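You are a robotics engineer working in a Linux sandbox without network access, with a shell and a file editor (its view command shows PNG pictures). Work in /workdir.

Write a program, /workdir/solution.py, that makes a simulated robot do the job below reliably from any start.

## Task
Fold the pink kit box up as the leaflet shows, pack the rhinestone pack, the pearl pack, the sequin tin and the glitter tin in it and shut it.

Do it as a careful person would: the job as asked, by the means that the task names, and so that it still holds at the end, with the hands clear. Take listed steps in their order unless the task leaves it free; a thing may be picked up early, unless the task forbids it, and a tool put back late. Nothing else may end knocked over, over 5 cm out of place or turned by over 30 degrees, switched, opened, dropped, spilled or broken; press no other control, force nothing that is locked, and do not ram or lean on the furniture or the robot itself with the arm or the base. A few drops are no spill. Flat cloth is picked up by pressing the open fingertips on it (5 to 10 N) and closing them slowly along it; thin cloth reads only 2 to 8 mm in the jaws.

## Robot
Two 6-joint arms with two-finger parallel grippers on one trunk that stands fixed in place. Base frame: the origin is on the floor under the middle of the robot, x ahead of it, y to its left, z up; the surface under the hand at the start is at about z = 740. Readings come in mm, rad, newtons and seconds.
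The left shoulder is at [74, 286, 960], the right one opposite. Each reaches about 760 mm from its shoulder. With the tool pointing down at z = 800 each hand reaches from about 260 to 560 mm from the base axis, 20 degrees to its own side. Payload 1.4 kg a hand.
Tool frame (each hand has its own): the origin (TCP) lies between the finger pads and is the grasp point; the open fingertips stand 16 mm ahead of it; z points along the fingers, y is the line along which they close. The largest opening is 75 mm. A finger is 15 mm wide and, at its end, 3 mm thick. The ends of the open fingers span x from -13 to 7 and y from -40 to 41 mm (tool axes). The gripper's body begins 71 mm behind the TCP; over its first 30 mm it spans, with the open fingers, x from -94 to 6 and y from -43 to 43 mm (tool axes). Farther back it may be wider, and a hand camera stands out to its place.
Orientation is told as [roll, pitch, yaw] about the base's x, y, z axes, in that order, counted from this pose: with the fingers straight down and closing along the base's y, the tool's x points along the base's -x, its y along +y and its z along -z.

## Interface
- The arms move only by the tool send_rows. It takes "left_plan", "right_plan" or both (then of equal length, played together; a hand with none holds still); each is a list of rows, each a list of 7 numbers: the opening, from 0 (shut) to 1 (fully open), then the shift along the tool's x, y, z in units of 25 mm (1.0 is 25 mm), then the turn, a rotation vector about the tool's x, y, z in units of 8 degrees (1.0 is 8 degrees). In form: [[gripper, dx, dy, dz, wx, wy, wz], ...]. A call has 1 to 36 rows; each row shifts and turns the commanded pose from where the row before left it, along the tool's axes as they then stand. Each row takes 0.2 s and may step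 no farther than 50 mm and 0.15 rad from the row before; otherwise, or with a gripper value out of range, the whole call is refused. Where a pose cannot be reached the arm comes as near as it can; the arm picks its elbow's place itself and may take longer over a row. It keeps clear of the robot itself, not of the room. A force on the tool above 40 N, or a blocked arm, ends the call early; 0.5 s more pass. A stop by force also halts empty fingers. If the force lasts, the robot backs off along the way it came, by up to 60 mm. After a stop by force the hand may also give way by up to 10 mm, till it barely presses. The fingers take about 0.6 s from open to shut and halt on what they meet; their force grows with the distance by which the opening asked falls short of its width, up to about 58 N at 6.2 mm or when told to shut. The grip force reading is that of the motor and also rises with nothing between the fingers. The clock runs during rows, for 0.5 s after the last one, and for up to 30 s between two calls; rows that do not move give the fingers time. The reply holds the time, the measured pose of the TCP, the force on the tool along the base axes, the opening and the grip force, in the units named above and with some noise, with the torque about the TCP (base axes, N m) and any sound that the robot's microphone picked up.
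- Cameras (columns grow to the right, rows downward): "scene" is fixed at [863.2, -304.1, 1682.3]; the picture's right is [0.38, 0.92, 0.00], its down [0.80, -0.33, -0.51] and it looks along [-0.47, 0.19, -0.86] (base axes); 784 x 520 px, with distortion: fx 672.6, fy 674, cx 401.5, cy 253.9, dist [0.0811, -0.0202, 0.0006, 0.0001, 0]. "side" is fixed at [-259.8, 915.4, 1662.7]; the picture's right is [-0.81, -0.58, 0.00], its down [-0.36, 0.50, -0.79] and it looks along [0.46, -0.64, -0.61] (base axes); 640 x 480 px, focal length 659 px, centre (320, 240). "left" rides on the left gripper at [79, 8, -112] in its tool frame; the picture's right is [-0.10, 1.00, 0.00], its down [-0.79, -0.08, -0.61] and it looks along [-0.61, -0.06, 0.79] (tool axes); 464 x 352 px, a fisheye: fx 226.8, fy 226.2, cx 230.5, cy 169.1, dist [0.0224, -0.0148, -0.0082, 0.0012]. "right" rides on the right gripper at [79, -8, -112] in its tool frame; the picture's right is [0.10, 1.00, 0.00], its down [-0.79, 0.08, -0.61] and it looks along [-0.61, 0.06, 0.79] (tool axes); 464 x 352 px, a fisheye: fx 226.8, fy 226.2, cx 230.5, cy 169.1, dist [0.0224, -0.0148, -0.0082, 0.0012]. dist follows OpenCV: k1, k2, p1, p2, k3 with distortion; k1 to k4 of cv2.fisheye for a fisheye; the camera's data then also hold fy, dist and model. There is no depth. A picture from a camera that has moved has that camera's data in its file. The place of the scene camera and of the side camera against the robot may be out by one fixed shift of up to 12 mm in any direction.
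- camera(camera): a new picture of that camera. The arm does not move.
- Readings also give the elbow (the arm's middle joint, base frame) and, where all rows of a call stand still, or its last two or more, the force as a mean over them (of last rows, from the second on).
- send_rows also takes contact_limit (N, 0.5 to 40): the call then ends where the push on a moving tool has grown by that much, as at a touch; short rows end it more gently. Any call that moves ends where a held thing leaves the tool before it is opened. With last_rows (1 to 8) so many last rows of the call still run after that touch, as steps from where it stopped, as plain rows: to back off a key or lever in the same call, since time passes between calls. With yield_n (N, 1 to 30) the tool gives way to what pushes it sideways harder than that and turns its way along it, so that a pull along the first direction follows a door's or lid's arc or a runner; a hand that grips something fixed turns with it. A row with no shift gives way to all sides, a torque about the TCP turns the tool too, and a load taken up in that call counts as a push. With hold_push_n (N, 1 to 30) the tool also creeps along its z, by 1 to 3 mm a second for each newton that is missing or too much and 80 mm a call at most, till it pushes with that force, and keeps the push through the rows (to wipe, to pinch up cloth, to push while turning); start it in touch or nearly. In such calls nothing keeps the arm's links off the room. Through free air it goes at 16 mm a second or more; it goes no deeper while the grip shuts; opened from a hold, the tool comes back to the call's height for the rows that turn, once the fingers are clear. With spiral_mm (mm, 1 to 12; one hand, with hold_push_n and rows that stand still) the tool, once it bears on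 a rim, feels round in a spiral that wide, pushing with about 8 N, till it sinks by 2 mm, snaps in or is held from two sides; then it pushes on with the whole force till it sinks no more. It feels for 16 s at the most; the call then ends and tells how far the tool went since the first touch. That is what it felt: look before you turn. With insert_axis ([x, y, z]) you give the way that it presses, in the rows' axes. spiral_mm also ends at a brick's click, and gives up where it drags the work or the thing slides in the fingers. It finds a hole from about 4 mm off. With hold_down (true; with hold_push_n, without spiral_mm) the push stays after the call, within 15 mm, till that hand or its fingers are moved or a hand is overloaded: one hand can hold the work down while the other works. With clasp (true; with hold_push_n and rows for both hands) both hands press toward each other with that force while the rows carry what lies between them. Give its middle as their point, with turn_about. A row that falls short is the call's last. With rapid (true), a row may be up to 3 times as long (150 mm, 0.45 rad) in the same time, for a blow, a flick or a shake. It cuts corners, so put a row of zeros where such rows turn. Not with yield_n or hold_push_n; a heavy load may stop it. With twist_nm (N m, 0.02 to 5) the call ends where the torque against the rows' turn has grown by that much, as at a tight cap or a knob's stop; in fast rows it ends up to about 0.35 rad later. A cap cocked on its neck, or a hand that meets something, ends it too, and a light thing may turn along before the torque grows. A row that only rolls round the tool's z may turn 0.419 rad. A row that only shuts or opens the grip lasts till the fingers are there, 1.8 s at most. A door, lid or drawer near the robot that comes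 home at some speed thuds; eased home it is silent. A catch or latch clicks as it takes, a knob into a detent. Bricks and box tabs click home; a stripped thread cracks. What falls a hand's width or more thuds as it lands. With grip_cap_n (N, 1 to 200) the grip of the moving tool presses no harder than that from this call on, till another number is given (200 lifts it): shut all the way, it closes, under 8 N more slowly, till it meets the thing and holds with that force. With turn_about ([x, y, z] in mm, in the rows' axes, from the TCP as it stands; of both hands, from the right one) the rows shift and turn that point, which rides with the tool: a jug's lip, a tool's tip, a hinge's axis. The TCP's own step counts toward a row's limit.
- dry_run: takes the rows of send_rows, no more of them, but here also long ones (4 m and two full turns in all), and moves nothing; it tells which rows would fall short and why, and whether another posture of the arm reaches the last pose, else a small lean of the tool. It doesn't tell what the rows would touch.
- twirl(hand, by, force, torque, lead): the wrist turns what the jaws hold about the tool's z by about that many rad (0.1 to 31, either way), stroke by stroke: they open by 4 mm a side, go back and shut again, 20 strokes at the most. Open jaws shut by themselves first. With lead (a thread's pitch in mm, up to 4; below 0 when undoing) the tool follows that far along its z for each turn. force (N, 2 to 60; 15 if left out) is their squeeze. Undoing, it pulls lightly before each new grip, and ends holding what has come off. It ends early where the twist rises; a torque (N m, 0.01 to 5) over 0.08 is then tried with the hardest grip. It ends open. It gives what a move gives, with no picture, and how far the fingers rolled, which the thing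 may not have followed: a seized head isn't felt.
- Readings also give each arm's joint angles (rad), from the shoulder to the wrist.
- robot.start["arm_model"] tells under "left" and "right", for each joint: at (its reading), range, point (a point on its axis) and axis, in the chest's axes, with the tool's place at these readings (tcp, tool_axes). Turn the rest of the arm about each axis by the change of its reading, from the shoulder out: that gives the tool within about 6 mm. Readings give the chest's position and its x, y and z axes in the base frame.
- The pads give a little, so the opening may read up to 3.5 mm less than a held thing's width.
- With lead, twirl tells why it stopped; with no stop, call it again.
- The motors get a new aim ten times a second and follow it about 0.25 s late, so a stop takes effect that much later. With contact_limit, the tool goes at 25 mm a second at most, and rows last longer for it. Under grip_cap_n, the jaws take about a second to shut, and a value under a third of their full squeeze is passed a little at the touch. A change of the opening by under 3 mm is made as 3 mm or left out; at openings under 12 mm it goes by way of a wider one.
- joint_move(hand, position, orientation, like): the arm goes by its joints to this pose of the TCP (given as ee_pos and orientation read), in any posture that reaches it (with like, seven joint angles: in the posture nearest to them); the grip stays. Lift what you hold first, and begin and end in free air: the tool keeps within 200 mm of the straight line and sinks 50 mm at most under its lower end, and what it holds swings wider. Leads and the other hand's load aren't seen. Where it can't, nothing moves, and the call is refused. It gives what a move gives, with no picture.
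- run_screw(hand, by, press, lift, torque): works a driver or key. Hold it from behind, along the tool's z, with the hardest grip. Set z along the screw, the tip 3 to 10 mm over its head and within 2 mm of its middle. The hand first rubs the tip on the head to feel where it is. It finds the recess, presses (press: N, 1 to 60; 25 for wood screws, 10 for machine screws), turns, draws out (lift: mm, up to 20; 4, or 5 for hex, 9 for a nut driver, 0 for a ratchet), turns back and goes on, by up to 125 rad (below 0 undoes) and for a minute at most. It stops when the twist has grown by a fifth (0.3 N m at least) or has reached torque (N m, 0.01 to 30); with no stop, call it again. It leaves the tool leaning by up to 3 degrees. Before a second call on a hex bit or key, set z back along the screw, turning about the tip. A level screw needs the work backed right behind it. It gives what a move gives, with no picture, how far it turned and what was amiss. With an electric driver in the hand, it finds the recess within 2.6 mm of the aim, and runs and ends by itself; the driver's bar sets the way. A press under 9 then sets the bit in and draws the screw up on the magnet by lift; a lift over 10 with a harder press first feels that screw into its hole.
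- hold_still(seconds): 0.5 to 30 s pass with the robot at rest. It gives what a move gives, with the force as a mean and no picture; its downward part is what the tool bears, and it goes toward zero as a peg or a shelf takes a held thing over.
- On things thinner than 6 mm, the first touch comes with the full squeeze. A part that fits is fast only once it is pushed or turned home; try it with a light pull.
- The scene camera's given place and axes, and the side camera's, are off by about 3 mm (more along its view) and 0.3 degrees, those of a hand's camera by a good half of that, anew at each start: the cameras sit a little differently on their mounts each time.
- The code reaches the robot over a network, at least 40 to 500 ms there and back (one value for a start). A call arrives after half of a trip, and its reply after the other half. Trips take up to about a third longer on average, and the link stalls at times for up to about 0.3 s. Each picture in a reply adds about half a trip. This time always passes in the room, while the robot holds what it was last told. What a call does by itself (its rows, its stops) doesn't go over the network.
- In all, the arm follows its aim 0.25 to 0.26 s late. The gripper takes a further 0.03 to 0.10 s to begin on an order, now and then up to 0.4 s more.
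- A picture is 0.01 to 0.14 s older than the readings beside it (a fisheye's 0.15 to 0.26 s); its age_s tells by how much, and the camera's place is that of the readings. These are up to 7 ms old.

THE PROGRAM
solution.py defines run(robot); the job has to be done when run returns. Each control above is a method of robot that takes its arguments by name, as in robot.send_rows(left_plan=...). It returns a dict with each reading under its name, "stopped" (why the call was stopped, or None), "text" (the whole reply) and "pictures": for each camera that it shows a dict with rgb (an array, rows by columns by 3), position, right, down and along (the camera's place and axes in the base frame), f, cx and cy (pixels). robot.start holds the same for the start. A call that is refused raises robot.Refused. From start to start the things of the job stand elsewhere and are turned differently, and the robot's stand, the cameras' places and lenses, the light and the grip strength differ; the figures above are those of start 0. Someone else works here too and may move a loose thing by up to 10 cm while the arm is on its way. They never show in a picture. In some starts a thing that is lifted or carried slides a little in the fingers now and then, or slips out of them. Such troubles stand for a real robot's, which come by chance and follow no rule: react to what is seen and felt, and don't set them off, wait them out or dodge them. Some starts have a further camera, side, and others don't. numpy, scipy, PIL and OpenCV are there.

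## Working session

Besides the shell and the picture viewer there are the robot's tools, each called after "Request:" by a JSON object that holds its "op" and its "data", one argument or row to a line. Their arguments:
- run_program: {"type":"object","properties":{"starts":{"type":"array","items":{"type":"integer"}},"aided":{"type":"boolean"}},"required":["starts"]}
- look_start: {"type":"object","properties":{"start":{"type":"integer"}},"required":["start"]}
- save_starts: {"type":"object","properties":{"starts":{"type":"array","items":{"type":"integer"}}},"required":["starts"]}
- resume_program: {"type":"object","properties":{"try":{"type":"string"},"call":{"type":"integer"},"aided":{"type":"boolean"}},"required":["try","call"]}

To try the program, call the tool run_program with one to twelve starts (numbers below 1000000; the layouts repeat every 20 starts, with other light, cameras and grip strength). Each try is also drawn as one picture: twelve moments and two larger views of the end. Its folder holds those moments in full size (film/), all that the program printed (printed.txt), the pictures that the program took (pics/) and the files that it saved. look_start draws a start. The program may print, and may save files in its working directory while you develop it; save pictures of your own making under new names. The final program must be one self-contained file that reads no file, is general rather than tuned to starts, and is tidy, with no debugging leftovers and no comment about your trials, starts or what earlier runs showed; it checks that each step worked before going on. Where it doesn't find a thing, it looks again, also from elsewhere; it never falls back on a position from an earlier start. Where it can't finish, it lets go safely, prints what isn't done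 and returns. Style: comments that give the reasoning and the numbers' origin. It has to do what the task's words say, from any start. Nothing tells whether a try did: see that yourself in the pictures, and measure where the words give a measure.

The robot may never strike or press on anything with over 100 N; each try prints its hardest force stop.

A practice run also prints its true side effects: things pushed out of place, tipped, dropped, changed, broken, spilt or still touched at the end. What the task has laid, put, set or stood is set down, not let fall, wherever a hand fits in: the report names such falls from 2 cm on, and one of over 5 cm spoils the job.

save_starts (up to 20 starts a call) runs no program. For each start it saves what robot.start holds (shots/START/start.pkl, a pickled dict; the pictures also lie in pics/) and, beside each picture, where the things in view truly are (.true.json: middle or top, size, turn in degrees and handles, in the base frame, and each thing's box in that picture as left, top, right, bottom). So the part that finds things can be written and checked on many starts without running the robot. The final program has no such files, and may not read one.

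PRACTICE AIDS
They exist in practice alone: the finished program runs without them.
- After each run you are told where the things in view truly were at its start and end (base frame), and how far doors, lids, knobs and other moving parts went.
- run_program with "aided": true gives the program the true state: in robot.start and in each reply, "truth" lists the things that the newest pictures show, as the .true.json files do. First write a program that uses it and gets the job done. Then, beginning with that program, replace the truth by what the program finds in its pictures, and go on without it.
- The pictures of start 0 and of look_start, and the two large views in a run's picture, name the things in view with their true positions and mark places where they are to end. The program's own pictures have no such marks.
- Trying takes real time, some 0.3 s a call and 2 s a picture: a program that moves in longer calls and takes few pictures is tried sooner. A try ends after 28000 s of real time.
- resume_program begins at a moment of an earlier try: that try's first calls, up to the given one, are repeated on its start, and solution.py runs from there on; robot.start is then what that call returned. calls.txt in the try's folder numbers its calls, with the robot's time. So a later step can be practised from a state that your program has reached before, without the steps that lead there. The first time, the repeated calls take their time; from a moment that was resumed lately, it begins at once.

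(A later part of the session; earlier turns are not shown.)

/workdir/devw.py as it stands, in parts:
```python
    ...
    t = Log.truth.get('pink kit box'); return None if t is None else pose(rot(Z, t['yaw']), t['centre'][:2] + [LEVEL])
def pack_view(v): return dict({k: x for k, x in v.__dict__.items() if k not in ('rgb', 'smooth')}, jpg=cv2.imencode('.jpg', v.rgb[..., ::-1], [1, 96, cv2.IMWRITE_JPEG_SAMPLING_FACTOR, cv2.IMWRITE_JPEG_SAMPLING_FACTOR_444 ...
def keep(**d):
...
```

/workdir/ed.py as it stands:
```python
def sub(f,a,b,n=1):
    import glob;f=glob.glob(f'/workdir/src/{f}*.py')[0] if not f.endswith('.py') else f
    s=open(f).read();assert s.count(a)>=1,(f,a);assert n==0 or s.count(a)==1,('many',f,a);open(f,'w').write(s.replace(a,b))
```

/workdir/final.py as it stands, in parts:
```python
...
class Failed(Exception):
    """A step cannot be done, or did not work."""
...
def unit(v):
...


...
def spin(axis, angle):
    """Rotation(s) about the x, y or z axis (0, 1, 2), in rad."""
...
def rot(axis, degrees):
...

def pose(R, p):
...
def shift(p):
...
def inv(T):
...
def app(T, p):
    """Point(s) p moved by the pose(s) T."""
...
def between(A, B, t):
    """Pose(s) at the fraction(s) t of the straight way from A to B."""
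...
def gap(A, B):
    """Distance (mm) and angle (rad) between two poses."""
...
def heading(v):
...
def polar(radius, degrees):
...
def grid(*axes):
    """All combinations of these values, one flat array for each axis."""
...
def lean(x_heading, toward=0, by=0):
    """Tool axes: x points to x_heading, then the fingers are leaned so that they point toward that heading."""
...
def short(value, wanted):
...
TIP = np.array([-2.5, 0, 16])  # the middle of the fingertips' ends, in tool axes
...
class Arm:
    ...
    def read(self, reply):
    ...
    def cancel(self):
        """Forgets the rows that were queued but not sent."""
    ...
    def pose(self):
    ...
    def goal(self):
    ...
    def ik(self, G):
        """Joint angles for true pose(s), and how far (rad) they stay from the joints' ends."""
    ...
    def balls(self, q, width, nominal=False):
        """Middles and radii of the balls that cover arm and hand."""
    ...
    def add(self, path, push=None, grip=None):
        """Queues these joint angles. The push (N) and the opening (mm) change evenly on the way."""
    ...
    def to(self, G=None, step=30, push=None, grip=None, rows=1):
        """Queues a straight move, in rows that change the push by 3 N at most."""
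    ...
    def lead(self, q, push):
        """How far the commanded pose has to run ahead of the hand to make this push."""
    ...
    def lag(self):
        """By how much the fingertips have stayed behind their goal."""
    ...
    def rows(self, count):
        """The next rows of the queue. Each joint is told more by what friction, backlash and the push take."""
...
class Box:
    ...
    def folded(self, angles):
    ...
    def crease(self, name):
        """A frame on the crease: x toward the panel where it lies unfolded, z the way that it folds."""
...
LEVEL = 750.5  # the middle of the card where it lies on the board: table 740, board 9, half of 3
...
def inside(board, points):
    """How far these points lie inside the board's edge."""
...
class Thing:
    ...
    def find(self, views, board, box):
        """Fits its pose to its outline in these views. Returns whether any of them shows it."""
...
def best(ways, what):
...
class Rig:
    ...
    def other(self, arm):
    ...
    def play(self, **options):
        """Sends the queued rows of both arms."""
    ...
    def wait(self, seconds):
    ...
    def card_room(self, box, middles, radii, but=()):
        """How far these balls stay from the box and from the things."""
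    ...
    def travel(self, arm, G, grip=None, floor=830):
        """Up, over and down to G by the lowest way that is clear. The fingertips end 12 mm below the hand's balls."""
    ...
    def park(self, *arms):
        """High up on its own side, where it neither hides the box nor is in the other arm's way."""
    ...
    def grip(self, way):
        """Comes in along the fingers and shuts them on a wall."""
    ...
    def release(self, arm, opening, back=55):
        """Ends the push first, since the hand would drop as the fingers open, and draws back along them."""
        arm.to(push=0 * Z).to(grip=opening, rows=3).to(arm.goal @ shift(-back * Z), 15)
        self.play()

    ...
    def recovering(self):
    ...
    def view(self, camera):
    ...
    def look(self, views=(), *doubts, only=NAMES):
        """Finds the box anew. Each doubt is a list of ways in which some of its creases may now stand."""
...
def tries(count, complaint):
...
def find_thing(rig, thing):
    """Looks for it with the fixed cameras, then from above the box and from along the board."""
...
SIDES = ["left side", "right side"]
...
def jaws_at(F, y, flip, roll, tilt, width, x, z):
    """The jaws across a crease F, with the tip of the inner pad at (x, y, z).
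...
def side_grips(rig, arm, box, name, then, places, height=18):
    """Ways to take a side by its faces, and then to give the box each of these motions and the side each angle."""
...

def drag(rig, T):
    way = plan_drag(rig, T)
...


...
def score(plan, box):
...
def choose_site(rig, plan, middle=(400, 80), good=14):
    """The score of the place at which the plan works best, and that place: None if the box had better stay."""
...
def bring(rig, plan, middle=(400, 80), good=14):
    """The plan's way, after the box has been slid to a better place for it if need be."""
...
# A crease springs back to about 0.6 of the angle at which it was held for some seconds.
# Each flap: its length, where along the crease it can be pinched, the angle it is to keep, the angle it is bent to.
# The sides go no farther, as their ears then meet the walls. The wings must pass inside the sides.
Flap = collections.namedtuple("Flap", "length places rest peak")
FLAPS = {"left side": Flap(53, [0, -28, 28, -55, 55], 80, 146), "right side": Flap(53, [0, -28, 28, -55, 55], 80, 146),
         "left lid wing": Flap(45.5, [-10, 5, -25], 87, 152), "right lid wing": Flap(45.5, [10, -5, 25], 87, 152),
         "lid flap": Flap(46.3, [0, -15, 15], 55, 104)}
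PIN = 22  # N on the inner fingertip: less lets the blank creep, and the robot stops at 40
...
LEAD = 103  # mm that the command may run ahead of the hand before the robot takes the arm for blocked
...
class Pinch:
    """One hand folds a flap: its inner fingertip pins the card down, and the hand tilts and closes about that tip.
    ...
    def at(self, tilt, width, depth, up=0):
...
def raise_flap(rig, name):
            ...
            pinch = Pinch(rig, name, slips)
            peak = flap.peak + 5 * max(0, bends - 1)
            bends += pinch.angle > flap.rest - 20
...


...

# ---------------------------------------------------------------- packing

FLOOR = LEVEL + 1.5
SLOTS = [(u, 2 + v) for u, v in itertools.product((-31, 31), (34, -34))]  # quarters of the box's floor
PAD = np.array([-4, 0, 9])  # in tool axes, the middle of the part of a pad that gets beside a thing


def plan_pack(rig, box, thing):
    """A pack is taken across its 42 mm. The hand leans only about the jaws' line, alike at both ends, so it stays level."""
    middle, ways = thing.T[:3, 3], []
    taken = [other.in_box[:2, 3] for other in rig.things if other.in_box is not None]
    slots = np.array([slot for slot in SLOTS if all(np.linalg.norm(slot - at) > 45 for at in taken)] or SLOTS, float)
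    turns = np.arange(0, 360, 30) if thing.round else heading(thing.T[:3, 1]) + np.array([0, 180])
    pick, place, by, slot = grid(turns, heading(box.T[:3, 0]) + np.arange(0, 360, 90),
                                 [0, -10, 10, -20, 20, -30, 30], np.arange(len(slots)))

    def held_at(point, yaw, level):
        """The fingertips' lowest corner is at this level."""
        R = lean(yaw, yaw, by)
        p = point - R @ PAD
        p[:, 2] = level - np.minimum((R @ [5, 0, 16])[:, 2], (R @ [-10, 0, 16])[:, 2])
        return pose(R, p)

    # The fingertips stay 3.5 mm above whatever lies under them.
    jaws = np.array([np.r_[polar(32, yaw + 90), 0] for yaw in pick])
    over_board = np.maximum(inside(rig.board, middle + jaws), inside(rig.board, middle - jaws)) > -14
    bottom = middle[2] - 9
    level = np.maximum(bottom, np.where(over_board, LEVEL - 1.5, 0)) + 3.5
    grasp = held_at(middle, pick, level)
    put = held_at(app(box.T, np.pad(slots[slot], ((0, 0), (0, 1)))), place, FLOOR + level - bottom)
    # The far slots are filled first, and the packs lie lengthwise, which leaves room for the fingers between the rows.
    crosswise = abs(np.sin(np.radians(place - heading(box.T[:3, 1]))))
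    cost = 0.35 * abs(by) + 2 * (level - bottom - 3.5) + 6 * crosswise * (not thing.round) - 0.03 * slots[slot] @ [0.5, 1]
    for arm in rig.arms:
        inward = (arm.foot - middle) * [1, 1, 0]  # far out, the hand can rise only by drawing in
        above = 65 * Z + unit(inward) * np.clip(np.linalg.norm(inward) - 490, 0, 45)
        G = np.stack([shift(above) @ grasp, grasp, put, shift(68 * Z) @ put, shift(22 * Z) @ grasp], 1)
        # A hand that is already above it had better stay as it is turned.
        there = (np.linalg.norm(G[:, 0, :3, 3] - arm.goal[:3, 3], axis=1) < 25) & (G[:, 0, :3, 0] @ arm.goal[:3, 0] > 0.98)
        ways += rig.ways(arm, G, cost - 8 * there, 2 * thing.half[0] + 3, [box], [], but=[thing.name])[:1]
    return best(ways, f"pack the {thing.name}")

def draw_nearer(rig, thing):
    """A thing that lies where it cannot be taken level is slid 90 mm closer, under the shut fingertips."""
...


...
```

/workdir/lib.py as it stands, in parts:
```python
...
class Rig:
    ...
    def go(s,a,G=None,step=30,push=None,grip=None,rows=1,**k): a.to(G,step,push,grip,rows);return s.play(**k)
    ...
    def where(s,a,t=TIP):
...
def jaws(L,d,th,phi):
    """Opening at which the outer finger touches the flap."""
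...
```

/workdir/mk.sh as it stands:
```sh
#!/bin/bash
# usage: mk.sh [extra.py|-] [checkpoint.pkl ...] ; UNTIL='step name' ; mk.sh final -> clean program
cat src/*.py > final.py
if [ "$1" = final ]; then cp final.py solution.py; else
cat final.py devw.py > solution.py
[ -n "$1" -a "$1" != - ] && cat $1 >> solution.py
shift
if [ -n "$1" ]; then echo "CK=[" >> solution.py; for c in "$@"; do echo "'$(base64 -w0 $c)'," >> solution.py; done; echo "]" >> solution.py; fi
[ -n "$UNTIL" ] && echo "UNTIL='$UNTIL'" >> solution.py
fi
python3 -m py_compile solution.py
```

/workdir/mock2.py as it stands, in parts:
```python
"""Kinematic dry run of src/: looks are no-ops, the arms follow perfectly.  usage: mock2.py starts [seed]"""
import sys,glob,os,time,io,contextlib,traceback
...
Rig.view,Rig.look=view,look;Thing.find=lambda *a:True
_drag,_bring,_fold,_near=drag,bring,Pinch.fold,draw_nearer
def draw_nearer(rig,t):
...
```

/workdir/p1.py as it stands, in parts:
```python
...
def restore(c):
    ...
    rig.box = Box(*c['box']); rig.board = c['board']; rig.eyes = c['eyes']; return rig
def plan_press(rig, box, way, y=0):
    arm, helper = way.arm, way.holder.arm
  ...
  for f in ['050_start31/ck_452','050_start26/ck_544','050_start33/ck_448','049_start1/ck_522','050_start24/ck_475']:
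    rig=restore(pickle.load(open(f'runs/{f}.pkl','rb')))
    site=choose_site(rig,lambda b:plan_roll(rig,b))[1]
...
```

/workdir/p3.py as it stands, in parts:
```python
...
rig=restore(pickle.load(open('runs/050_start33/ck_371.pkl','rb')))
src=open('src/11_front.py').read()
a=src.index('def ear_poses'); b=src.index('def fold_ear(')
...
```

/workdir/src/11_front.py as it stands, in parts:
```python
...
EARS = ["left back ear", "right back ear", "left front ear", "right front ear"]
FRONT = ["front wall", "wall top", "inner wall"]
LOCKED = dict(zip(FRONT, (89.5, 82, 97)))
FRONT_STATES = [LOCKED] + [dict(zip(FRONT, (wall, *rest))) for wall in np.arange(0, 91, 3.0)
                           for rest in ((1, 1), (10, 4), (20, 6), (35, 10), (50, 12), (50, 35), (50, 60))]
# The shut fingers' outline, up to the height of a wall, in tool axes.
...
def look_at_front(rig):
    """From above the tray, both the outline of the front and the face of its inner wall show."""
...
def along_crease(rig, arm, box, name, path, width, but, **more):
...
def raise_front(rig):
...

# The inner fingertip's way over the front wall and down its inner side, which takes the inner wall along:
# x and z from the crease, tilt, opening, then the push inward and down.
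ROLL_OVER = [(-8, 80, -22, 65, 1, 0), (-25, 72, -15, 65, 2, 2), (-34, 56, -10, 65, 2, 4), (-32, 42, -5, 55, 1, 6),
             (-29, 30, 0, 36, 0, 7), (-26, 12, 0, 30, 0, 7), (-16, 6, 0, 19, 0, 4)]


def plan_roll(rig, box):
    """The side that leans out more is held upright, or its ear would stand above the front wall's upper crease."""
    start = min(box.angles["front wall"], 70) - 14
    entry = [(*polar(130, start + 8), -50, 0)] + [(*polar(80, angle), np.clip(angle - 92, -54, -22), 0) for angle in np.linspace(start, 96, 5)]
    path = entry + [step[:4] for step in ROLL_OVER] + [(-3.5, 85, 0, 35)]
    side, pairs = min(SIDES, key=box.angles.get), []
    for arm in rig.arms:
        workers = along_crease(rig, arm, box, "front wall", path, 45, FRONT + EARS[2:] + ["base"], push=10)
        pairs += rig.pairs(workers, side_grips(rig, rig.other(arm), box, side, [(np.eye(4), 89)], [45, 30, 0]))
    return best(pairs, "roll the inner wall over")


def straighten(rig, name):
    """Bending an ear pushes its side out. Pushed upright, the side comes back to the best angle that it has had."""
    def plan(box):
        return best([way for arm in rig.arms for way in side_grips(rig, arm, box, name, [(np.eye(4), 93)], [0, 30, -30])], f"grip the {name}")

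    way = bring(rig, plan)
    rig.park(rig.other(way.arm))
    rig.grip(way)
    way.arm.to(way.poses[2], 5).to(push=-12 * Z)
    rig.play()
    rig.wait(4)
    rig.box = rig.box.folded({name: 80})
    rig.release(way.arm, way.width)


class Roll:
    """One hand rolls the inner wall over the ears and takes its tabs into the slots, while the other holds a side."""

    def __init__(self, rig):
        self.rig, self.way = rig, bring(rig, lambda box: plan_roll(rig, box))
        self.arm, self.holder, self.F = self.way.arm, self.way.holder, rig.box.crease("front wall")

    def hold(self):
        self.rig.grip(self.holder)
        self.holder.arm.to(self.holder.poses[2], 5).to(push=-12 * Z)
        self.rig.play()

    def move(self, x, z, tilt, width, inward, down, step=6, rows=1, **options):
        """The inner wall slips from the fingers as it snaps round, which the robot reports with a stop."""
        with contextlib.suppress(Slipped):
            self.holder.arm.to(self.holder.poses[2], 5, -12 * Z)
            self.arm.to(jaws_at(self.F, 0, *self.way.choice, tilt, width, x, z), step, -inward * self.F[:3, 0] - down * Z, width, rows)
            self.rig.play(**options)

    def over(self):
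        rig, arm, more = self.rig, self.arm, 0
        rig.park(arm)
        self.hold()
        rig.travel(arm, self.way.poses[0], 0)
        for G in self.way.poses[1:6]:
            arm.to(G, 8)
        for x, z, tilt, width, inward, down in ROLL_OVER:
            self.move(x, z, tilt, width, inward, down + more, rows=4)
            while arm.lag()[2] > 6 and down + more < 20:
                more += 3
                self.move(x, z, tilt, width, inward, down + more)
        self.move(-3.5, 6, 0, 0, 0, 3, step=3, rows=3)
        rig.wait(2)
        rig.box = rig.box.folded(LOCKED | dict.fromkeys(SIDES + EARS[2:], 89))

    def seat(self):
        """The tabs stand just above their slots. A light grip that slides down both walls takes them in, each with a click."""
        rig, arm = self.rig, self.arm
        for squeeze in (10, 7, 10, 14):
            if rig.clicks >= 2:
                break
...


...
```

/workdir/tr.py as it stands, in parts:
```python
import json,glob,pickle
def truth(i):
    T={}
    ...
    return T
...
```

```bash
cd /workdir && cat > q2.py <<'E'
exec(open('final.py').read())
import pickle,sys
R=pickle.load(open(f'runs/{sys.argv[1]}/rows.pkl','rb'))
for c,ctl,who,t,A in R:
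    if int(sys.argv[2])<=c<=int(sys.argv[3]):
        s=f'{c} {ctl[:4]} {who[1][:6]}<{who[2][:6]} '
        for a,h in zip(A,'LR'):
            if a['pose'][2,3]<900:
                tip=app(a['pose'],TIP);g=app(a['goal'],TIP)
                s+=f"{h} tip{tip.round()} lag{(tip-g).round()} lean{np.degrees(np.arccos(-a['pose'][2,2])):.0f} yh{heading(a['pose'][:3,1]):.0f} w{a['w']:.1f} g{a['g']:.0f} p{a['push'].round()} "
        print(s)
E
python3 q2.py 050_start24 949 960; python3 q2.py 050_start24 984 995;  python3 q2.py 050_start24 1016 1028
```

```text
949 send travel<pick L tip[540. 163. 820.] lag[ 1. -2. -0.] lean20 yh135 w75.0 g0 p[0. 0. 0.] 
950 hold view<view_ L tip[540. 163. 820.] lag[ 2. -2.  0.] lean20 yh135 w75.0 g0 p[0. 0. 0.] 
952 send pick<pack L tip[583. 155. 756.] lag[-2.  1.  1.] lean20 yh133 w63.0 g0 p[0. 0. 0.] 
953 send pick<pack L tip[582. 155. 751.] lag[-2.  1. -4.] lean20 yh133 w41.5 g18 p[0. 0. 0.] 
954 send travel<carry L tip[390.  93. 821.] lag[-4.  2. -6.] lean19 yh38 w41.5 g18 p[0. 0. 0.] 
955 send carry<pack L tip[383.  97. 753.] lag[-11.   6.  -5.] lean18 yh38 w41.5 g18 p[-0. -0. -4.] 
956 send carry<pack L tip[394.  90. 826.] lag[ 1. -1. -0.] lean20 yh38 w51.5 g0 p[0. 0. 0.] 
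957 hold view<view_ L tip[394.  90. 826.] lag[ 1. -1. -0.] lean20 yh38 w51.5 g0 p[0. 0. 0.] 
984 send travel<pick L tip[539. 118. 822.] lag[-1. -0.  1.] lean30 yh16 w74.8 g0 p[0. 0. 0.] 
985 hold view<view_ L tip[539. 118. 822.] lag[-1. -0.  1.] lean30 yh16 w74.8 g0 p[0. 0. 0.] 
987 send pick<pack L tip[582. 100. 756.] lag[-1.  0. -0.] lean30 yh17 w63.8 g0 p[0. 0. 0.] 
988 send pick<pack L tip[582. 100. 754.] lag[-1.  0. -2.] lean30 yh17 w41.5 g18 p[0. 0. 0.] 
989 send travel<carry L tip[342.  54. 825.] lag[-3.  2. -3.] lean29 yh39 w41.5 g18 p[0. 0. 0.] 
990 send carry<pack L tip[336.  60. 755.] lag[-9.  8. -4.] lean28 yh39 w41.5 g18 p[-0. -0. -4.] 
991 send carry<pack L tip[346.  52. 827.] lag[ 1.  1. -1.] lean30 yh39 w51.2 g0 p[0. 0. 0.] 
992 hold view<view_ L tip[346.  51. 827.] lag[ 1. -0. -0.] lean30 yh39 w51.2 g0 p[0. 0. 0.] 
1017 send travel<pick R tip[ 593. -230.  811.] lag[-1. -0. -1.] lean30 yh60 w73.0 g0 p[0. 0. 0.] 
1018 hold view<view_ R tip[ 593. -230.  812.] lag[-1. -0. -0.] lean30 yh60 w73.0 g0 p[0. 0. 0.] 
1020 send pick<pack R tip[ 643. -223.  750.] lag[-1. -1.  3.] lean30 yh60 w64.0 g0 p[0. 0. 0.] 
1021 send pick<pack R tip[ 644. -223.  750.] lag[ 0. -1.  3.] lean30 yh60 w43.8 g17 p[0. 0. 0.] 
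1022 send travel<carry R tip[389.   2. 826.] lag[ 1.  3. -1.] lean30 yh39 w43.8 g17 p[0. 0. 0.] 
1023 send carry<pack R tip[385.  -3. 760.] lag[-4. -2.  0.] lean30 yh38 w43.8 g17 p[-0. -0. -4.] 
1024 send carry<pack R tip[387.  -2. 826.] lag[-1. -1. -2.] lean30 yh38 w54.2 g0 p[0. 0. 0.] 
1025 hold view<view_ R tip[388.  -1. 826.] lag[-1. -0. -2.] lean30 yh38 w54.2 g0 p[0. 0. 0.] 
```

```bash
cd /workdir && cp -r src src_059 && cat > /tmp/e.py <<'E'
from ed import sub
# ---- flaps
sub('10','''# The sides go no farther, as their ears then meet the walls. The wings must pass inside the sides.
Flap = collections.namedtuple("Flap", "length places rest peak")
FLAPS = {"left side": Flap(53, [0, -28, 28, -55, 55], 80, 146), "right side": Flap(53, [0, -28, 28, -55, 55], 80, 146),
         "left lid wing": Flap(45.5, [-10, 5, -25], 87, 152), "right lid wing": Flap(45.5, [10, -5, 25], 87, 152),
         "lid flap": Flap(46.3, [0, -15, 15], 55, 104)}''','''# A side that leans out lifts its front ear into the inner wall's way, and the wings must pass inside the sides.
Flap = collections.namedtuple("Flap", "length places rest peaks")
FLAPS = {"left side": Flap(53, [0, -28, 28, -55, 55], 83, (156, 162)),  # any farther, the walls would bend its ears back
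         "right side": Flap(53, [0, -28, 28, -55, 55], 83, (156, 162)),
         "left lid wing": Flap(45.5, [-10, 5, -25], 87, (152, 172)),
         "right lid wing": Flap(45.5, [10, -5, 25], 87, (152, 172)),
         "lid flap": Flap(46.3, [0, -15, 15], 55, (104, 120))}''')
sub('10','the angle it is to keep, the angle it is bent to.','the angle it is to keep, the first and the last\n# angle that it is bent to.')
sub('10','peak = flap.peak + 5 * max(0, bends - 1)','peak = min(flap.peaks[0] + 5 * max(0, bends - 1), flap.peaks[1])')
# ---- rig
sub('07','''        arm.to(push=0 * Z).to(grip=opening, rows=3).to(arm.goal @ shift(-back * Z), 15)
        self.play()''','''        arm.to(push=0 * Z).to(grip=opening, rows=3).to(arm.goal @ shift(-back * Z), 15)
        self.play(grip_cap_n=200)  # lifts any limit on the squeeze''')
# ---- front
sub('11','(89.5, 82, 97)','(89.5, 80.5, 98.5)')
sub('11','(50, 12), (50, 35), (50, 60))]','(50, 12), (45, 35), (35, 70), (50, 60))]')
s=open('src/11_front.py').read()
i=s.index("# The inner fingertip's way over the front wall");j=s.index('def straighten')
s=s[:i]+'''# The inner fingertip's way over the front wall and down its inner side, which takes the inner wall along:
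# x and z from the crease, tilt, opening, then the push inward and down.
ROLL_OVER = [(-25, 72, -15, 65, 2, 2), (-34, 56, -10, 65, 2, 4), (-32, 42, -5, 55, 1, 6),
             (-29, 30, 0, 36, 0, 7), (-26, 12, 0, 30, 0, 7), (-16, 6, 0, 19, 0, 4)]


def roll_path(box):
    """The steps that bring the front wall upright and the inner fingertip on to the inner wall, and the steps from there."""
    wall, top, inner = (box.angles[name] for name in FRONT)

    def on_inner_wall(distance):
        """With the front wall upright. A wall that already hangs down is passed over."""
        return polar(53, 90) + polar(7, 90 + top) + polar(distance, 90 + min(top + inner, 110))

    if top + inner < 75:  # the shut fingers push the whole front up by the inner wall
        p = on_inner_wall(20)
        radius, end = np.linalg.norm(p), max(96, heading(p) + 2)
        angles = np.linspace(min(wall, 70) - 14 + end - 96, end, 5)
        entry = [(*polar(130, angles[0] + 8), -50, 0)] + [(*polar(radius, a), np.clip(a - 92, -54, -22), 0) for a in angles]
        x, z = polar(radius, end)
        return entry, [(x, z, -22, 65, 1, 0)] + [step for step in ROLL_OVER if step[1] < z - 5]
    # A front that is curled already fits between the open jaws. The outer fingertip then keeps its wall upright.
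    x = polar(53, wall)[0] - 61
    entry = [(x, 120, 0, 75), (x, 36, 0, 75), (-72, 42, 0, 75)]
    for p in (on_inner_wall(62) + [0, 12], on_inner_wall(30) + [0, 6]):
        entry.append((*p, heading([3, 46] - p), min(75, np.linalg.norm([3, 46] - p))))
    return entry, ROLL_OVER[3:]


def plan_roll(rig, box, side):
    entry, steps = roll_path(box)
    path, pairs = entry + [step[:4] for step in steps] + [(-3.5, 85, 0, 35)], []
    for arm in rig.arms:
        workers = along_crease(rig, arm, box, "front wall", path, 45, FRONT + EARS[2:] + ["base"], push=10)
        pairs += rig.pairs(workers, side_grips(rig, rig.other(arm), box, side, [(np.eye(4), 89)], [45, 30, 0]))
    return best(pairs, "roll the inner wall over")


'''+s[j:]
i=s.index('class Roll:')
s=s[:i]+'''class Roll:
    """One hand rolls the inner wall over the ears and takes its tabs into the slots, while the other holds a side upright."""

    def __init__(self, rig, side):
        self.rig, self.way = rig, bring(rig, lambda box: plan_roll(rig, box, side))
        self.arm, self.holder, self.F = self.way.arm, self.way.holder, rig.box.crease("front wall")

    def hold(self):
        """A stop of either arm also ends the holder's push."""
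        if not self.holder.arm.push.any():
            self.holder.arm.to(self.holder.poses[2], 5).to(push=-12 * Z)
            self.rig.play()

    def move(self, x, z, tilt, width, inward=0, down=0, step=6, rows=1, **options):
        """The inner wall slips from the fingers as it snaps round, which the robot reports with a stop."""
        self.hold()
        G = jaws_at(self.F, 0, *self.way.choice, tilt, width, x, z)
        down = min(down, 20 * LEAD / self.arm.lead(self.arm.ik(G)[0], -20 * Z))
        self.arm.to(G, step, -inward * self.F[:3, 0] - down * Z, width, rows)
        with contextlib.suppress(Slipped):
            self.rig.play(**options)

    def over(self):
        rig, arm, more = self.rig, self.arm, 0
        entry, steps = roll_path(rig.box)
        rig.park(arm)
        rig.grip(self.holder)
        self.hold()
        rig.travel(arm, self.way.poses[0], entry[0][3])
        for G, step in zip(self.way.poses[1:], entry[1:]):
            arm.to(G, 8, grip=step[3])
        for x, z, tilt, width, inward, down in steps:
            self.move(x, z, tilt, width, inward, down + more, rows=4)
            while arm.lag()[2] > 6 and down + more < 20:
                more += 3
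                self.move(x, z, tilt, width, inward, down + more)
        self.move(-3.5, 6, 0, 0, 0, 3, step=3, rows=3)
        rig.wait(2)
        rig.box = rig.box.folded(LOCKED | dict.fromkeys(SIDES + EARS[2:], 89))

    def seat(self):
        """The tabs stand just above their slots. A light grip that slides down both walls takes them in, each with a click."""
        rig, arm = self.rig, self.arm
        for squeeze in (10, 7, 10, 14):
            if rig.clicks >= 2:
                break
            self.move(-10.5, 14, 0, 14, rows=3)
            self.move(-10.5, 38, 0, 14)
            self.move(-3.5, 38, 0, 0, rows=8, grip_cap_n=squeeze)
            with contextlib.suppress(Stopped):  # it has then pushed as hard as it may
                self.move(-3.5, 22, 0, 0, 0, min(26, 5 + 1.2 * arm.squeeze), step=3)  # two pads at friction 0.6
                rig.wait(1)
            arm.to(push=0 * Z)
        rig.release(arm, 30, 70)
        rig.release(self.holder.arm, self.holder.width)


def lock_front(rig):
    """Unlocked, the front wall springs back by 30 degrees or more, unless friction keeps it up; so the clicks count too."""
    for tried in tries(6, "the front wall does not lock"):
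        with rig.recovering():
            if tried:
                look_at_front(rig)
                wall, top, inner = (rig.box.angles[name] for name in FRONT)
                if wall < 78:
                    rig.clicks = 0
                elif rig.clicks >= 2 or tried > 3 and top + inner > 150:
                    rig.box = rig.box.folded(LOCKED | dict.fromkeys(SIDES + EARS[2:], 89.5))
                    return
            if rig.box.angles["front wall"] < 28:
                raise_front(rig)
            # The side that leans out more is held. If that has not helped, they take turns.
            held, free = sorted(SIDES, key=rig.box.angles.get) if not tried else (free, held)
            if rig.box.angles[free] < 81 or tried and rig.box.angles["front wall"] < 78:
                straighten(rig, free)
            roll = Roll(rig, held)
            roll.over()
            roll.seat()


'''
open('src/11_front.py','w').write(s)
E
python3 /tmp/e.py; grep -n "80})" src/11_front.py; grep -n "MARK the front\|MARK the inner\|look_at\|straight\|plan" runs/058_start33/log.txt runs/059_start33/log.txt | head -30
```

```text
163:            rig.box = rig.box.folded(dict(zip(FRONT, (52, 8, 2))) | {way.holder.choice[0]: 80})
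218:    rig.box = rig.box.folded({name: 80})
runs/058_start33/log.txt:4:[392 701s] plan 21.705786930302803 [np.float64(4.680203782611247), np.int64(22)] pin [   0. -175.    2.] axes [[-0.03, 0.95, -0.31], [0.92, 0.15, 0.36], [0.39, -0.28, -0.88]]
runs/059_start33/log.txt:1:[448 0s]  plan straighten: l 3 right side
runs/059_start33/log.txt:2:[453 963s]  plan __init__: r 6 -1 10 left side
```

```bash
cd /workdir && cat > /tmp/e.py <<'E'
from ed import sub
sub('11','''so the clicks count too."""
    for tried''','''so the clicks count too."""
    sides = sorted(SIDES, key=rig.box.angles.get)  # the one that leans out more is held first
    for tried''')
sub('11','''            # The side that leans out more is held. If that has not helped, they take turns.
            held, free = sorted(SIDES, key=rig.box.angles.get) if not tried else (free, held)
            if rig.box.angles[free] < 81 or tried and rig.box.angles["front wall"] < 78:
''','''            held, free = sides[::-1] if tried % 2 else sides
            if rig.box.angles[free] < 81:
''')
open('src/12_pack.py','w').write('''# ---------------------------------------------------------------- packing

SLOTS = [(u, 4 + v, 1.5) for u, v in itertools.product((-31, 31), (34, -34))]  # quarters of the box's floor
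PAD = np.array([-4, 0, 9])  # in tool axes, the middle of the part of a pad that gets beside a thing


def carries(rig, box, thing, pick, place, by, spots, cost):
    """Ways to take the thing with the hand turned to pick, and to set it on a spot with the hand turned to place.

    The hand leans only about the jaws' line, alike at both ends, so that the thing stays level."""
    middle, ways = thing.T[:3, 3], []

    def held_at(point, yaw, level):
        """The fingertips' lowest corner is at this level."""
        R = lean(yaw, yaw, by)
        p = point - R @ PAD
        p[:, 2] = level - np.minimum((R @ [5, 0, 16])[:, 2], (R @ [-10, 0, 16])[:, 2])
        return pose(R, p)

    jaws = spin(2, np.radians(pick)) @ Y
    width = np.full(len(by), 45) if thing.round else 2 * (thing.half / (np.abs(jaws @ thing.T[:3, :2]) + 1e-6)).min(1)
    # The fingertips stay 3.5 mm above whatever lies under them.
    over_board = np.maximum(inside(rig.board, middle + 32 * jaws), inside(rig.board, middle - 32 * jaws)) > -14
    bottom = middle[2] - 9
    level = np.maximum(bottom, np.where(over_board, LEVEL - 1.5, 0)) + 3.5
    grasp, put = held_at(middle, pick, level), held_at(spots, place, spots[:, 2] + level - bottom)
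    cost = cost + 0.35 * abs(by) + 2 * (level - bottom - 3.5) + 0.5 * (width - width.min())
    for arm in rig.arms:
        inward = (arm.foot - middle) * [1, 1, 0]  # far out, the hand can rise only by drawing in
        above = 65 * Z + unit(inward) * np.clip(np.linalg.norm(inward) - 490, 0, 45)
        G = np.stack([shift(above) @ grasp, grasp, put, shift(68 * Z) @ put, shift(22 * Z) @ grasp], 1)
        # A hand that is already above it had better stay as it is turned.
        there = (np.linalg.norm(G[:, 0, :3, 3] - arm.goal[:3, 3], axis=1) < 25) & (G[:, 0, :3, 0] @ arm.goal[:3, 0] > 0.98)
        ways += rig.ways(arm, G, cost - 8 * there, width.min() + 3, [box], [width], but=[thing.name])[:1]
    return best(ways, f"carry the {thing.name}")


def plan_pack(rig, box, thing):
    """A pack is taken across its 42 mm and laid lengthwise, which leaves room for the fingers between the rows."""
    taken = [other.in_box[:3, 3] for other in rig.things if other.in_box is not None]
    slots = np.array([slot for slot in SLOTS if all(np.linalg.norm(slot - at) > 45 for at in taken)] or SLOTS)
    turns = np.arange(0, 360, 30) if thing.round else heading(thing.T[:3, 1]) + np.array([0, 180])
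    pick, place, by, slot = grid(turns, np.arange(0, 360, 90), [0, -10, 10, -20, 20, -30, 30], np.arange(len(slots)))
    cost = 6 * (place % 180 == 0) * (not thing.round) - 0.03 * slots[slot] @ [0.5, 1, 0]  # the far slots first
    return carries(rig, box, thing, pick, heading(box.T[:3, 0]) + place, by, app(box.T, slots[slot]), cost)


def plan_fetch(rig, box, thing):
    """A thing that cannot be packed from where it lies is first set down on a handier spot of the board.

    For that the hand may lean farther than the box's walls would allow, and take a pack askew or by its ends."""
    u, v = grid(np.arange(-120, 121, 30), np.arange(-390, 391, 30))
    spots = app(rig.board, np.column_stack([u, v, 0 * u - 1.5]))
    reach = np.min([np.hypot(*(spots - arm.foot)[:, :2].T) for arm in rig.arms], 0)
    distance = np.linalg.norm(spots - thing.T[:3, 3], axis=1)
    room = rig.card_room(box, spots[:, None] + 9 * Z, np.array([38]), [thing.name])
    cost = 0.03 * distance + 0.2 * short(room, 45) + 0.1 * abs(reach - 430)
    k = [i for i in np.argsort(cost) if room[i] > 5 and distance[i] > 50 and reach[i] < 510][:8]
    if not k:
        raise Failed(f"there is no room for the {thing.name}")
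    turns = heading(thing.T[:3, 1]) + np.add.outer([0, 90, 180, 270], [0, -30, 30] if thing.round else [0, -18, 18]).ravel()
    pick, turn, by, i = grid(turns, [0, -35, 35, -70, 70], [0, -20, 20, -32, 32, -42, 42, -50], k)
    return carries(rig, box, thing, pick, pick + turn, by, spots[i], cost[i] + 0.03 * abs(turn))


def is_packed(rig, thing):
    """Flat on the box's floor, and far enough from its walls to let the lid's wings and flap by."""
    corners = app(inv(rig.box.T) @ thing.T, thing.corners)
    return bool((np.abs(corners[:, :2] - [0, 5]) < [71, 75]).all())


def pick(rig, thing, plan):
    """Finds the thing again from just above it and takes it. Returns the way that it is then to go."""
    way = plan(rig.box)
    for _ in tries(4, f"the {thing.name} keeps moving"):
        rig.park(rig.other(way.arm))
        rig.travel(way.arm, way.poses[0], 75)
        if not thing.find([rig.view(way.arm.hand)], rig.board, rig.box):
            find_thing(rig, thing)
        way = plan(rig.box)
        distance, angle = gap(way.arm.goal, way.poses[0])
        if distance < 15 and angle < 0.6:
            break
    arm = way.arm
    arm.to(way.poses[0], 10, grip=min(75, way.choice[0] + 21), rows=2).to(way.poses[4], 12).to(way.poses[1], 6).to()
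    rig.play()
    arm.to(grip=0, rows=7)
    rig.play(grip_cap_n=20)
    if arm.width < 12:
        raise Failed(f"the {thing.name} was missed")
    return way


def carry(rig, thing, way):
    """Sets the thing down on its spot, or back where it was if the way there fails."""
    arm, in_hand = way.arm, inv(way.poses[1]) @ thing.T
    thing.T = None
    for above, down in ((way.poses[3], way.poses[2]), (way.poses[0], way.poses[1])):
        try:
            rig.travel(arm, above, floor=840)
            arm.to(shift(14 * Z) @ down, 10).to(shift(-2 * Z) @ down, 4).to(rows=2)
            rig.play()
            break
        except Slipped:
            raise
        except Failed as trouble:
            print("putting it back:", trouble)
            arm.cancel()
    thing.T = arm.pose @ in_hand
    arm.to(grip=arm.width + 1).to(grip=min(75, max(arm.width, way.choice[0]) + 9), rows=3).to(above, 12)
    rig.play(grip_cap_n=200)
    return arm


def pack(rig, name):
    thing = next(thing for thing in rig.things if thing.name == name)
    plan, fetch = (functools.partial(planner, rig, thing=thing) for planner in (plan_pack, plan_fetch))
    for _ in tries(8, f"the {name} is not packed"):
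        with rig.recovering():
            find_thing(rig, thing)
            if choose_site(rig, plan, (380, 30), 25)[0] > 70 and score(fetch, rig.box) < score(plan, rig.box):
                carry(rig, thing, pick(rig, thing, fetch))
                continue
            bring(rig, plan, (380, 30), 25)
            arm = carry(rig, thing, pick(rig, thing, plan))
            if thing.find(rig.look([rig.view(arm.hand)]), rig.board, rig.box) and is_packed(rig, thing):
                thing.in_box = inv(rig.box.T) @ thing.T
                return


''')
sub('mock2.py','_drag,_bring,_fold,_near=drag,bring,Pinch.fold,draw_nearer','_drag,_bring,_fold,_near=drag,bring,Pinch.fold,plan_fetch')
s=open('mock2.py').read();i=s.index('def draw_nearer');j=s.index('def drag(')
open('mock2.py','w').write(s[:i]+'''def plan_fetch(rig,box,thing):
    w=_near(rig,box,thing);print(f'fetch:{w.arm.hand[0]}{w.score:.0f}',end=' ');return w
_seat=Roll.seat
def seat(s): _seat(s);s.rig.clicks=2
Roll.seat=seat
'''+s[j:])
E
python3 /tmp/e.py; cat src/*.py > final.py; cat > q3.py <<'E'
exec(open('p1.py').read().split('def plan_press')[0])
import time
for f in ['050_start24/ck_1028','049_start1/ck_902']:
    rig=restore(pickle.load(open(f'runs/{f}.pkl','rb')))
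    for a in rig.arms: a.q_goal=a.q0
    for t in rig.things:
        if t.in_box is None: t.T=None
    for t,yaw in ((rig.things[3],0),(rig.things[0],20)):
        keep=t.T,t.in_box;t.in_box=None
        print(f,t.name,'board',rig.board[:2,3].round(),round(heading(rig.board[:3,0])))
        for x in range(780,150,-50):
            s=f'{x} '
            for y in range(150,-560,-70):
                p=np.array([x,y,758.]);
                if inside(rig.board,p)<-20: p[2]=749
                t.T=pose(rot(Z,yaw),p)
                if rig.box.room(p[None],np.array([35]))<0: s+='    B    ';continue
                a=score(lambda b:plan_pack(rig,b,t),rig.box);b=score(lambda b:plan_fetch(rig,b,t),rig.box) if a>40 else 0
                s+=f'{min(a,999):3.0f}/{min(b,999):<3.0f}  '.replace('999',' - ')
            print(s)
        t.T,t.in_box=keep
E
time python3 q3.py
```

```text
050_start24/ck_1028 glitter tin board [304. 219.] 45
780  - / -    - / -    - / -    - / -    - / -    - / -    - / -    - / -    - / -    - / -    - / -   
730  - / -    - / -    - / -    - / -    - / -    - / -    - / -    - / -    - / -    - / -    - / -   
680  - / -    - /24    - /32    - /50    - /23    - /23    - /24    - /26    - /27    - /29    - / -   
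630  23/0     14/0     - /23    - /22    20/0     20/0     18/0     18/0     20/0     20/0     - /30   
580  10/0     10/0     14/0     20/0     16/0     16/0     15/0     15/0     16/0     16/0     20/0    
530   3/0      3/0        B     14/0     14/0     14/0     14/0     14/0     14/0     14/0     16/0    
480   3/0        B        B     10/0     14/0     14/0     14/0     14/0     14/0     14/0     14/0    
430     B        B        B        B     10/0     14/0     14/0     14/0     14/0     14/0     14/0    
380     B        B        B        B     10/0     14/0     14/0     14/0     14/0     14/0     14/0    
330     B        B        B        B      3/0     10/0     14/0     14/0     14/0     14/0     14/0    
280     B        B        B      3/0      3/0     10/0     14/0     14/0     14/0     14/0     14/0    
230     B        B     21/0      9/0      9/0      9/0     17/0     17/0     17/0     17/0     16/0    
180     B     17/0     40/0     38/0     54/27    - /27    - /32    - /33    - /31    - /32    - /33   
050_start24/ck_1028 rhinestone pack board [304. 219.] 45
780  - / -    - / -    - / -    - / -    - / -    - / -    - / -    - / -    - / -    - / -    - / -   
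730  - / -    - / -    - / -    - / -    - / -    - / -    - / -    - / -    - / -    - / -    - / -   
680  - / -    - /37    - /43    - /59    - /32    - /32    - /33    - /35    - /36    - /40    - / -   
630  - /39    - /21    - /24    - /31    - /45    - /28    - /24    - /22    - /24    - /28    - /32   
580   6/0      9/0     13/0     - /20    - /18    15/0     10/0     10/0     10/0     10/0     10/0    
530   2/0      5/0        B      9/0     11/0     10/0     10/0     10/0     10/0     10/0     10/0    
480   2/0        B        B      5/0      9/0     10/0     10/0     10/0     10/0     10/0     10/0    
430     B        B        B        B      5/0     29/0     10/0     10/0     10/0     10/0     10/0    
380     B        B        B        B     23/0      9/0     10/0     10/0     10/0     10/0     10/0    
330     B        B        B        B      2/0      5/0     10/0     10/0     10/0     10/0     10/0    
280     B        B        B     -2/0      2/0      5/0      9/0     10/0     10/0     10/0     10/0    
230     B        B     20/0      3/0      3/0     12/0     12/0     12/0     12/0     12/0     12/0    
180     B     - /138   - / -    - /40    - /41    - /42    - /43    - /44    - /45    - /45    - /44   
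049_start1/ck_902 glitter tin board [440. 208.] -1
780  - / -    - / -    - / -    - / -    - / -    - / -    - / -    - / -    - / -    - / -    - / -   
730  - / -    - / -    - / -    - / -    - /87    - /54    - /29    - /30    - /57    - /61    - / -   
680  - / -    - / -    - / -    - / -    - /53    - /21    17/0     16/0     - /25    - /27    - /29   
630  - /73    - /76    - /75    - /77    31/0     11/0      7/0      7/0     11/0     11/0     16/0    
580   8/0     11/0     11/0     11/0      7/0      2/0      2/0      2/0      2/0      7/0     10/0    
530   1/0      7/0      7/0      7/0      2/0      2/0      2/0      2/0      2/0      2/0      7/0    
480   1/0        B        B      2/0      2/0      2/0      2/0      2/0      2/0      2/0      2/0    
430     B        B        B      1/0      2/0      2/0      2/0      2/0      2/0      2/0      2/0    
380     B        B        B      1/0      2/0      2/0      2/0      2/0      2/0      2/0      2/0    
330     B        B        B      1/0      1/0      2/0      2/0      2/0      2/0      2/0      2/0    
280     B        B        B      1/0      1/0      2/0      2/0      2/0      2/0      2/0      2/0    
230  34/0     20/0     17/0      5/0     10/0     10/0      8/0      9/0     12/0     13/0     18/0    
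180  - / -    - / -    40/91    34/0     32/0     - /49    - /44    - /49    - /61    - /79    - /98   
049_start1/ck_902 rhinestone pack board [440. 208.] -1
780  - / -    - / -    - / -    - / -    - / -    - / -    - / -    - / -    - / -    - / -    - / -   
730  - / -    - / -    - / -    - / -    - / -    - /63    - /39    - /41    - /68    - /73    - / -   
680  - / -    - / -    - / -    - / -    - /63    - /30    - /28    - /30    - /26    - /34    - /61   
630  - /84    - /97    - /86    - /96    - /30    - /25    - /18    - /20    23/0     - /23    - /29   
580   9/0      9/0     - /19    - /20    - /12     5/0      1/0      5/0      6/0      6/0     10/0    
530   2/0      5/0      9/0      5/0      1/0      1/0      1/0      1/0      1/0      5/0      6/0    
480  - /15       B        B      1/0      1/0      1/0      1/0      1/0      1/0      1/0      5/0    
430     B        B        B      1/0      1/0      1/0      1/0      1/0      1/0      1/0      1/0    
380     B        B        B      1/0      1/0      1/0      1/0      1/0      1/0      1/0      1/0    
330     B        B        B     -2/0      1/0      1/0      1/0      1/0      1/0      1/0      1/0    
280     B        B        B     -2/0      1/0      1/0      1/0      1/0      1/0      1/0      1/0    
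230  36/0     18/0     18/0     18/0     21/0     25/0      7/0      7/0      8/0     18/0     33/0    
180  - / -    - / -    - /86    - /48    - /46    - /59    - /54    - /57    - /69    - /86    - /104  
real	1m19.353s
user	1m12.252s
sys	0m7.062s
```

```bash
cd /workdir; (python3 mock2.py 4,0 1 &  python3 mock2.py 13,11 1; wait)
```

```text
13 [1445s 187p cpu 55] l0 l7 l8 l6 l10 letting go: the left arm does not reach [441. 135. 775.]| drag(441,79,9) l5 l30 l30 l7 l2 l1 | fold_:l6/3 fold_:l8/2 fold_:r4/1 fold_:r25/11 | raise:r0 | __ini:r5 | l0 l0 l0 l0 | drag(396,79,-11) l0 l2 l2 l0 | drag(396,79,-1) l3 l15 l14 l2 | pack:r9 | pack:r3 | pack:l2 | pack:r11 | drag(396,79,9) shut:l6 
4 [1426s 188p cpu 87] l0 l0 l0 l0 l4 l4 l4 l1 | drag(403,82,19) fold_:l24/12 fold_:l4/0 fold_:r3/0 fold_:l29/13 | raise:r4 | __ini:r7 | l3 l3 l2 l0 | drag(414,71,19) l8 l12 l8 l3 | drag(393,71,19) l0 l0 l0 l0 | pack:l6 | fetch:l31 fetch:l31 fetch:l23 pack:l3 | pack:r5 | fetch:r36 fetch:r36 fetch:r28 pack:r14 | drag(478,7,19) shut:l12 letting go: the right arm does not reach [ 544. -165.  886.]| letting go: no arm can hold the tray| Gave up: the lid does not stay shut. Not done: shutting the lid.
11 [1493s 182p cpu 63] l0 l3 l0 l0 drag(345,172,0) l11 l11 l8 l4 | fold_:l26/10 fold_:l25/14 fold_:r19/6 fold_:r21/9 | raise:r0 | __ini:r6 letting go: the right arm does not reach [343.  89. 859.]| __ini:r22 | l0 l0 l0 l0 | l5 l7 l4 l0 | l0 l11 l9 l0 l0 | drag(345,52,0) pack:r12 | drag(330,37,0) pack:r16 | pack:r5 | drag(390,-7,10) pack:r26 | shut:l0 
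0 [1363s 169p cpu 48] l0 l0 l0 l0 drag(397,105,0) l0 l7 l6 l0 | fold_:l23/10 fold_:l22/13 fold_:r15/2 fold_:r21/7 | raise:r0 | __ini:r2 | l0 l0 l0 l0 | l1 l2 l0 l0 | l0 l11 l11 l4 l0 | pack:r2 | pack:r3 | pack:l0 | pack:r11 | drag(398,60,0) shut:l6 
```

```bash
cd /workdir && cat > /tmp/e.py <<'E'
from ed import sub
sub('02','''    def give(self, q, push):''','''    def toward(self, G, step, **more):
        """Queues as much of a straight move as is in reach, which will do for drawing back."""
        for share in (1, 0.8, 0.6, 0.4, 0.2, 0):
            with contextlib.suppress(Failed):
                return self.to(between(self.goal, G, share), step, **more)

    def give(self, q, push):''')
sub('07','.to(grip=opening, rows=3).to(arm.goal @ shift(-back * Z), 15)','.to(grip=opening, rows=3).toward(arm.goal @ shift(-back * Z), 15)')
sub('07','''            for back in (60, 30, 10):
                with contextlib.suppress(Failed):
                    if arm.push.any() or self.box and self.card_room(self.box, *arm.balls(arm.q, arm.width)) < 30:
                        self.release(arm, min(75, arm.width + 18), back)
                    break
                arm.cancel()
''','''            if arm.push.any() or self.box and self.card_room(self.box, *arm.balls(arm.q, arm.width)) < 30:
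                with contextlib.suppress(Failed):
                    self.release(arm, min(75, arm.width + 18), 60)
''')
sub('10','12, 0 * Z).to(self.at(0, 75, min(self.depth, 25), 75), 15)','12, 0 * Z).toward(self.at(0, 75, min(self.depth, 25), 75), 15)')
sub('11','arm.to(shift(62 * Z) @ arm.goal, 15)','arm.toward(shift(62 * Z) @ arm.goal, 15)')
sub('13','''    holder.to(push=0 * Z).to(shift(15 * away + 10 * Z) @ hold[4], 8).to(shift(60 * away + 30 * Z) @ hold[4], 20, grip=0)
    holder.to(shift(90 * away + 70 * Z) @ hold[4], 15)
''','''    holder.to(push=0 * Z).to(shift(15 * away + 10 * Z) @ hold[4], 8).toward(shift(60 * away + 30 * Z) @ hold[4], 20, grip=0)
    holder.toward(shift(90 * away + 70 * Z) @ hold[4], 15)
''')
sub('13','arm.to(push=0 * Z).to(shift(70 * Z + 5 * inward) @ arm.goal, 8).to(shift(40 * Z + 90 * inward) @ arm.goal, 20)','arm.to(push=0 * Z).toward(shift(70 * Z + 5 * inward) @ arm.goal, 8).toward(shift(40 * Z + 90 * inward) @ arm.goal, 20)')
E
python3 /tmp/e.py; (python3 mock2.py 4 1 &  python3 mock2.py 11 1; wait); ./mk.sh
```

```text
4 [1427s 181p cpu 72] l0 l0 l0 l0 l4 l4 l4 l1 | drag(403,82,19) fold_:l24/12 fold_:l4/0 fold_:r3/0 fold_:l29/13 | raise:r4 | __ini:r7 | l3 l3 l2 l0 | drag(414,71,19) l8 l12 l8 l3 | drag(393,71,19) l0 l0 l0 l0 | pack:l6 | fetch:l31 fetch:l31 fetch:l23 pack:l3 | pack:r5 | fetch:r36 fetch:r36 fetch:r28 pack:r14 | drag(478,7,19) shut:l12 
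11 [1408s 179p cpu 73] l0 l3 l0 l0 drag(345,172,0) l11 l11 l8 l4 | fold_:l26/10 fold_:l25/14 fold_:r19/6 fold_:r21/9 | raise:r0 | __ini:r6 | l0 l0 l0 l0 | l5 l7 l4 l0 | l0 l11 l9 l0 l0 | drag(345,52,0) pack:r12 | drag(330,37,0) pack:r16 | pack:r5 | drag(390,-7,10) pack:r26 | shut:l0 
```

```bash
cd /workdir && ls -d runs/043* runs/04[6-9]* runs/050*; ls -la --time-style=full-iso runs/043*/printed.txt runs/050*/printed.txt runs/050*/rows.pkl; ls -la --time-style=full-iso runs/050_start24/ | head -20
```

```text
runs/043_start0
runs/043_start1
runs/043_start2
runs/043_start3
runs/043_start5
runs/043_start6
runs/046_start0
runs/046_start1
runs/046_start10
runs/046_start3
runs/047_start0
runs/047_start1
runs/047_start10
runs/047_start3
runs/048_start0
runs/049_start0
runs/049_start1
runs/049_start10
runs/049_start3
runs/050_start24
runs/050_start26
runs/050_start31
runs/050_start33
-rw-r--r-- 1 agent agent     25 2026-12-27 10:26:54.816415936 +0000 runs/043_start0/printed.txt
-rw-r--r-- 1 agent agent     25 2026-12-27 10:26:54.708415941 +0000 runs/043_start1/printed.txt
-rw-r--r-- 1 agent agent     25 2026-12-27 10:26:55.820415891 +0000 runs/043_start2/printed.txt
-rw-r--r-- 1 agent agent     25 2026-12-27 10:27:06.292415421 +0000 runs/043_start3/printed.txt
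-rw-r--r-- 1 agent agent     25 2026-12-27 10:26:55.692415897 +0000 runs/043_start5/printed.txt
-rw-r--r-- 1 agent agent     25 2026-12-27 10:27:06.296415421 +0000 runs/043_start6/printed.txt
-rw-r--r-- 1 agent agent     51 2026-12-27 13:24:24.259937682 +0000 runs/050_start24/printed.txt
-rw-r--r-- 1 agent agent 807589 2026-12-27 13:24:24.287937681 +0000 runs/050_start24/rows.pkl
-rw-r--r-- 1 agent agent     49 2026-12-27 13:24:20.827937836 +0000 runs/050_start26/printed.txt
-rw-r--r-- 1 agent agent 710743 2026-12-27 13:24:20.851937835 +0000 runs/050_start26/rows.pkl
-rw-r--r-- 1 agent agent     49 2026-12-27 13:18:28.383953664 +0000 runs/050_start31/printed.txt
-rw-r--r-- 1 agent agent 629243 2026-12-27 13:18:28.412362771 +0000 runs/050_start31/rows.pkl
-rw-r--r-- 1 agent agent     49 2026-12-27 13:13:22.391967406 +0000 runs/050_start33/printed.txt
-rw-r--r-- 1 agent agent 563369 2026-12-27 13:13:23.263967366 +0000 runs/050_start33/rows.pkl
total 411348
drwxr-xr-x  4 agent agent      4096 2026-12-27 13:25:14.967935405 +0000 .
drwxr-xr-x 77 agent agent      4096 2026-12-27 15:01:06.155677125 +0000 ..
-rw-r--r--  1 agent agent     23313 1970-01-01 00:00:00.000000000 +0000 calls.txt
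-rw-r--r--  1 agent agent     26594 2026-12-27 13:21:12.912987699 +0000 ck_1010.pkl
-rw-r--r--  1 agent agent     26754 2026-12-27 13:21:40.126266923 +0000 ck_1028.pkl
-rw-r--r--  1 agent agent     26608 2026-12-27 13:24:27.811937522 +0000 ck_1073.pkl
-rw-r--r--  1 agent agent     26063 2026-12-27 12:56:00.011578472 +0000 ck_135.pkl
-rw-r--r--  1 agent agent     26169 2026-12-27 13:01:47.812253597 +0000 ck_360.pkl
-rw-r--r--  1 agent agent     26282 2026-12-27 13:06:04.963266529 +0000 ck_446.pkl
-rw-r--r--  1 agent agent     26321 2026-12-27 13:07:05.103124060 +0000 ck_475.pkl
-rw-r--r--  1 agent agent     26214 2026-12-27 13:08:22.502849142 +0000 ck_510.pkl
-rw-r--r--  1 agent agent     26232 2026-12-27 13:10:42.087732515 +0000 ck_598.pkl
-rw-r--r--  1 agent agent     26246 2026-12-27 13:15:36.470505760 +0000 ck_790.pkl
-rw-r--r--  1 agent agent     26213 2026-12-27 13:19:28.412285640 +0000 ck_945.pkl
-rw-r--r--  1 agent agent     26366 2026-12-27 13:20:12.432695540 +0000 ck_975.pkl
drwxr-xr-x  2 agent agent      4096 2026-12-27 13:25:14.859935409 +0000 film
-rw-r--r--  1 agent agent   1534024 1970-01-01 00:00:00.000000000 +0000 film.png
-rw-r--r--  1 agent agent     11521 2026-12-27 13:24:27.811937522 +0000 log.txt
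-rw-r--r--  1 agent agent 418326408 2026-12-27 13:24:18.127937957 +0000 looks.pkl
```

```bash
cd /workdir && sed -i "s/if k not in ('rgb', 'smooth')}/if k not in ('rgb', 'smooth', 'pinkness')}/" devw.py && df -h . | tail -1; du -sh runs; ./mk.sh
```

```text
/dev/vda        252G  5.2G   76G   7% /
3.8G	runs
```

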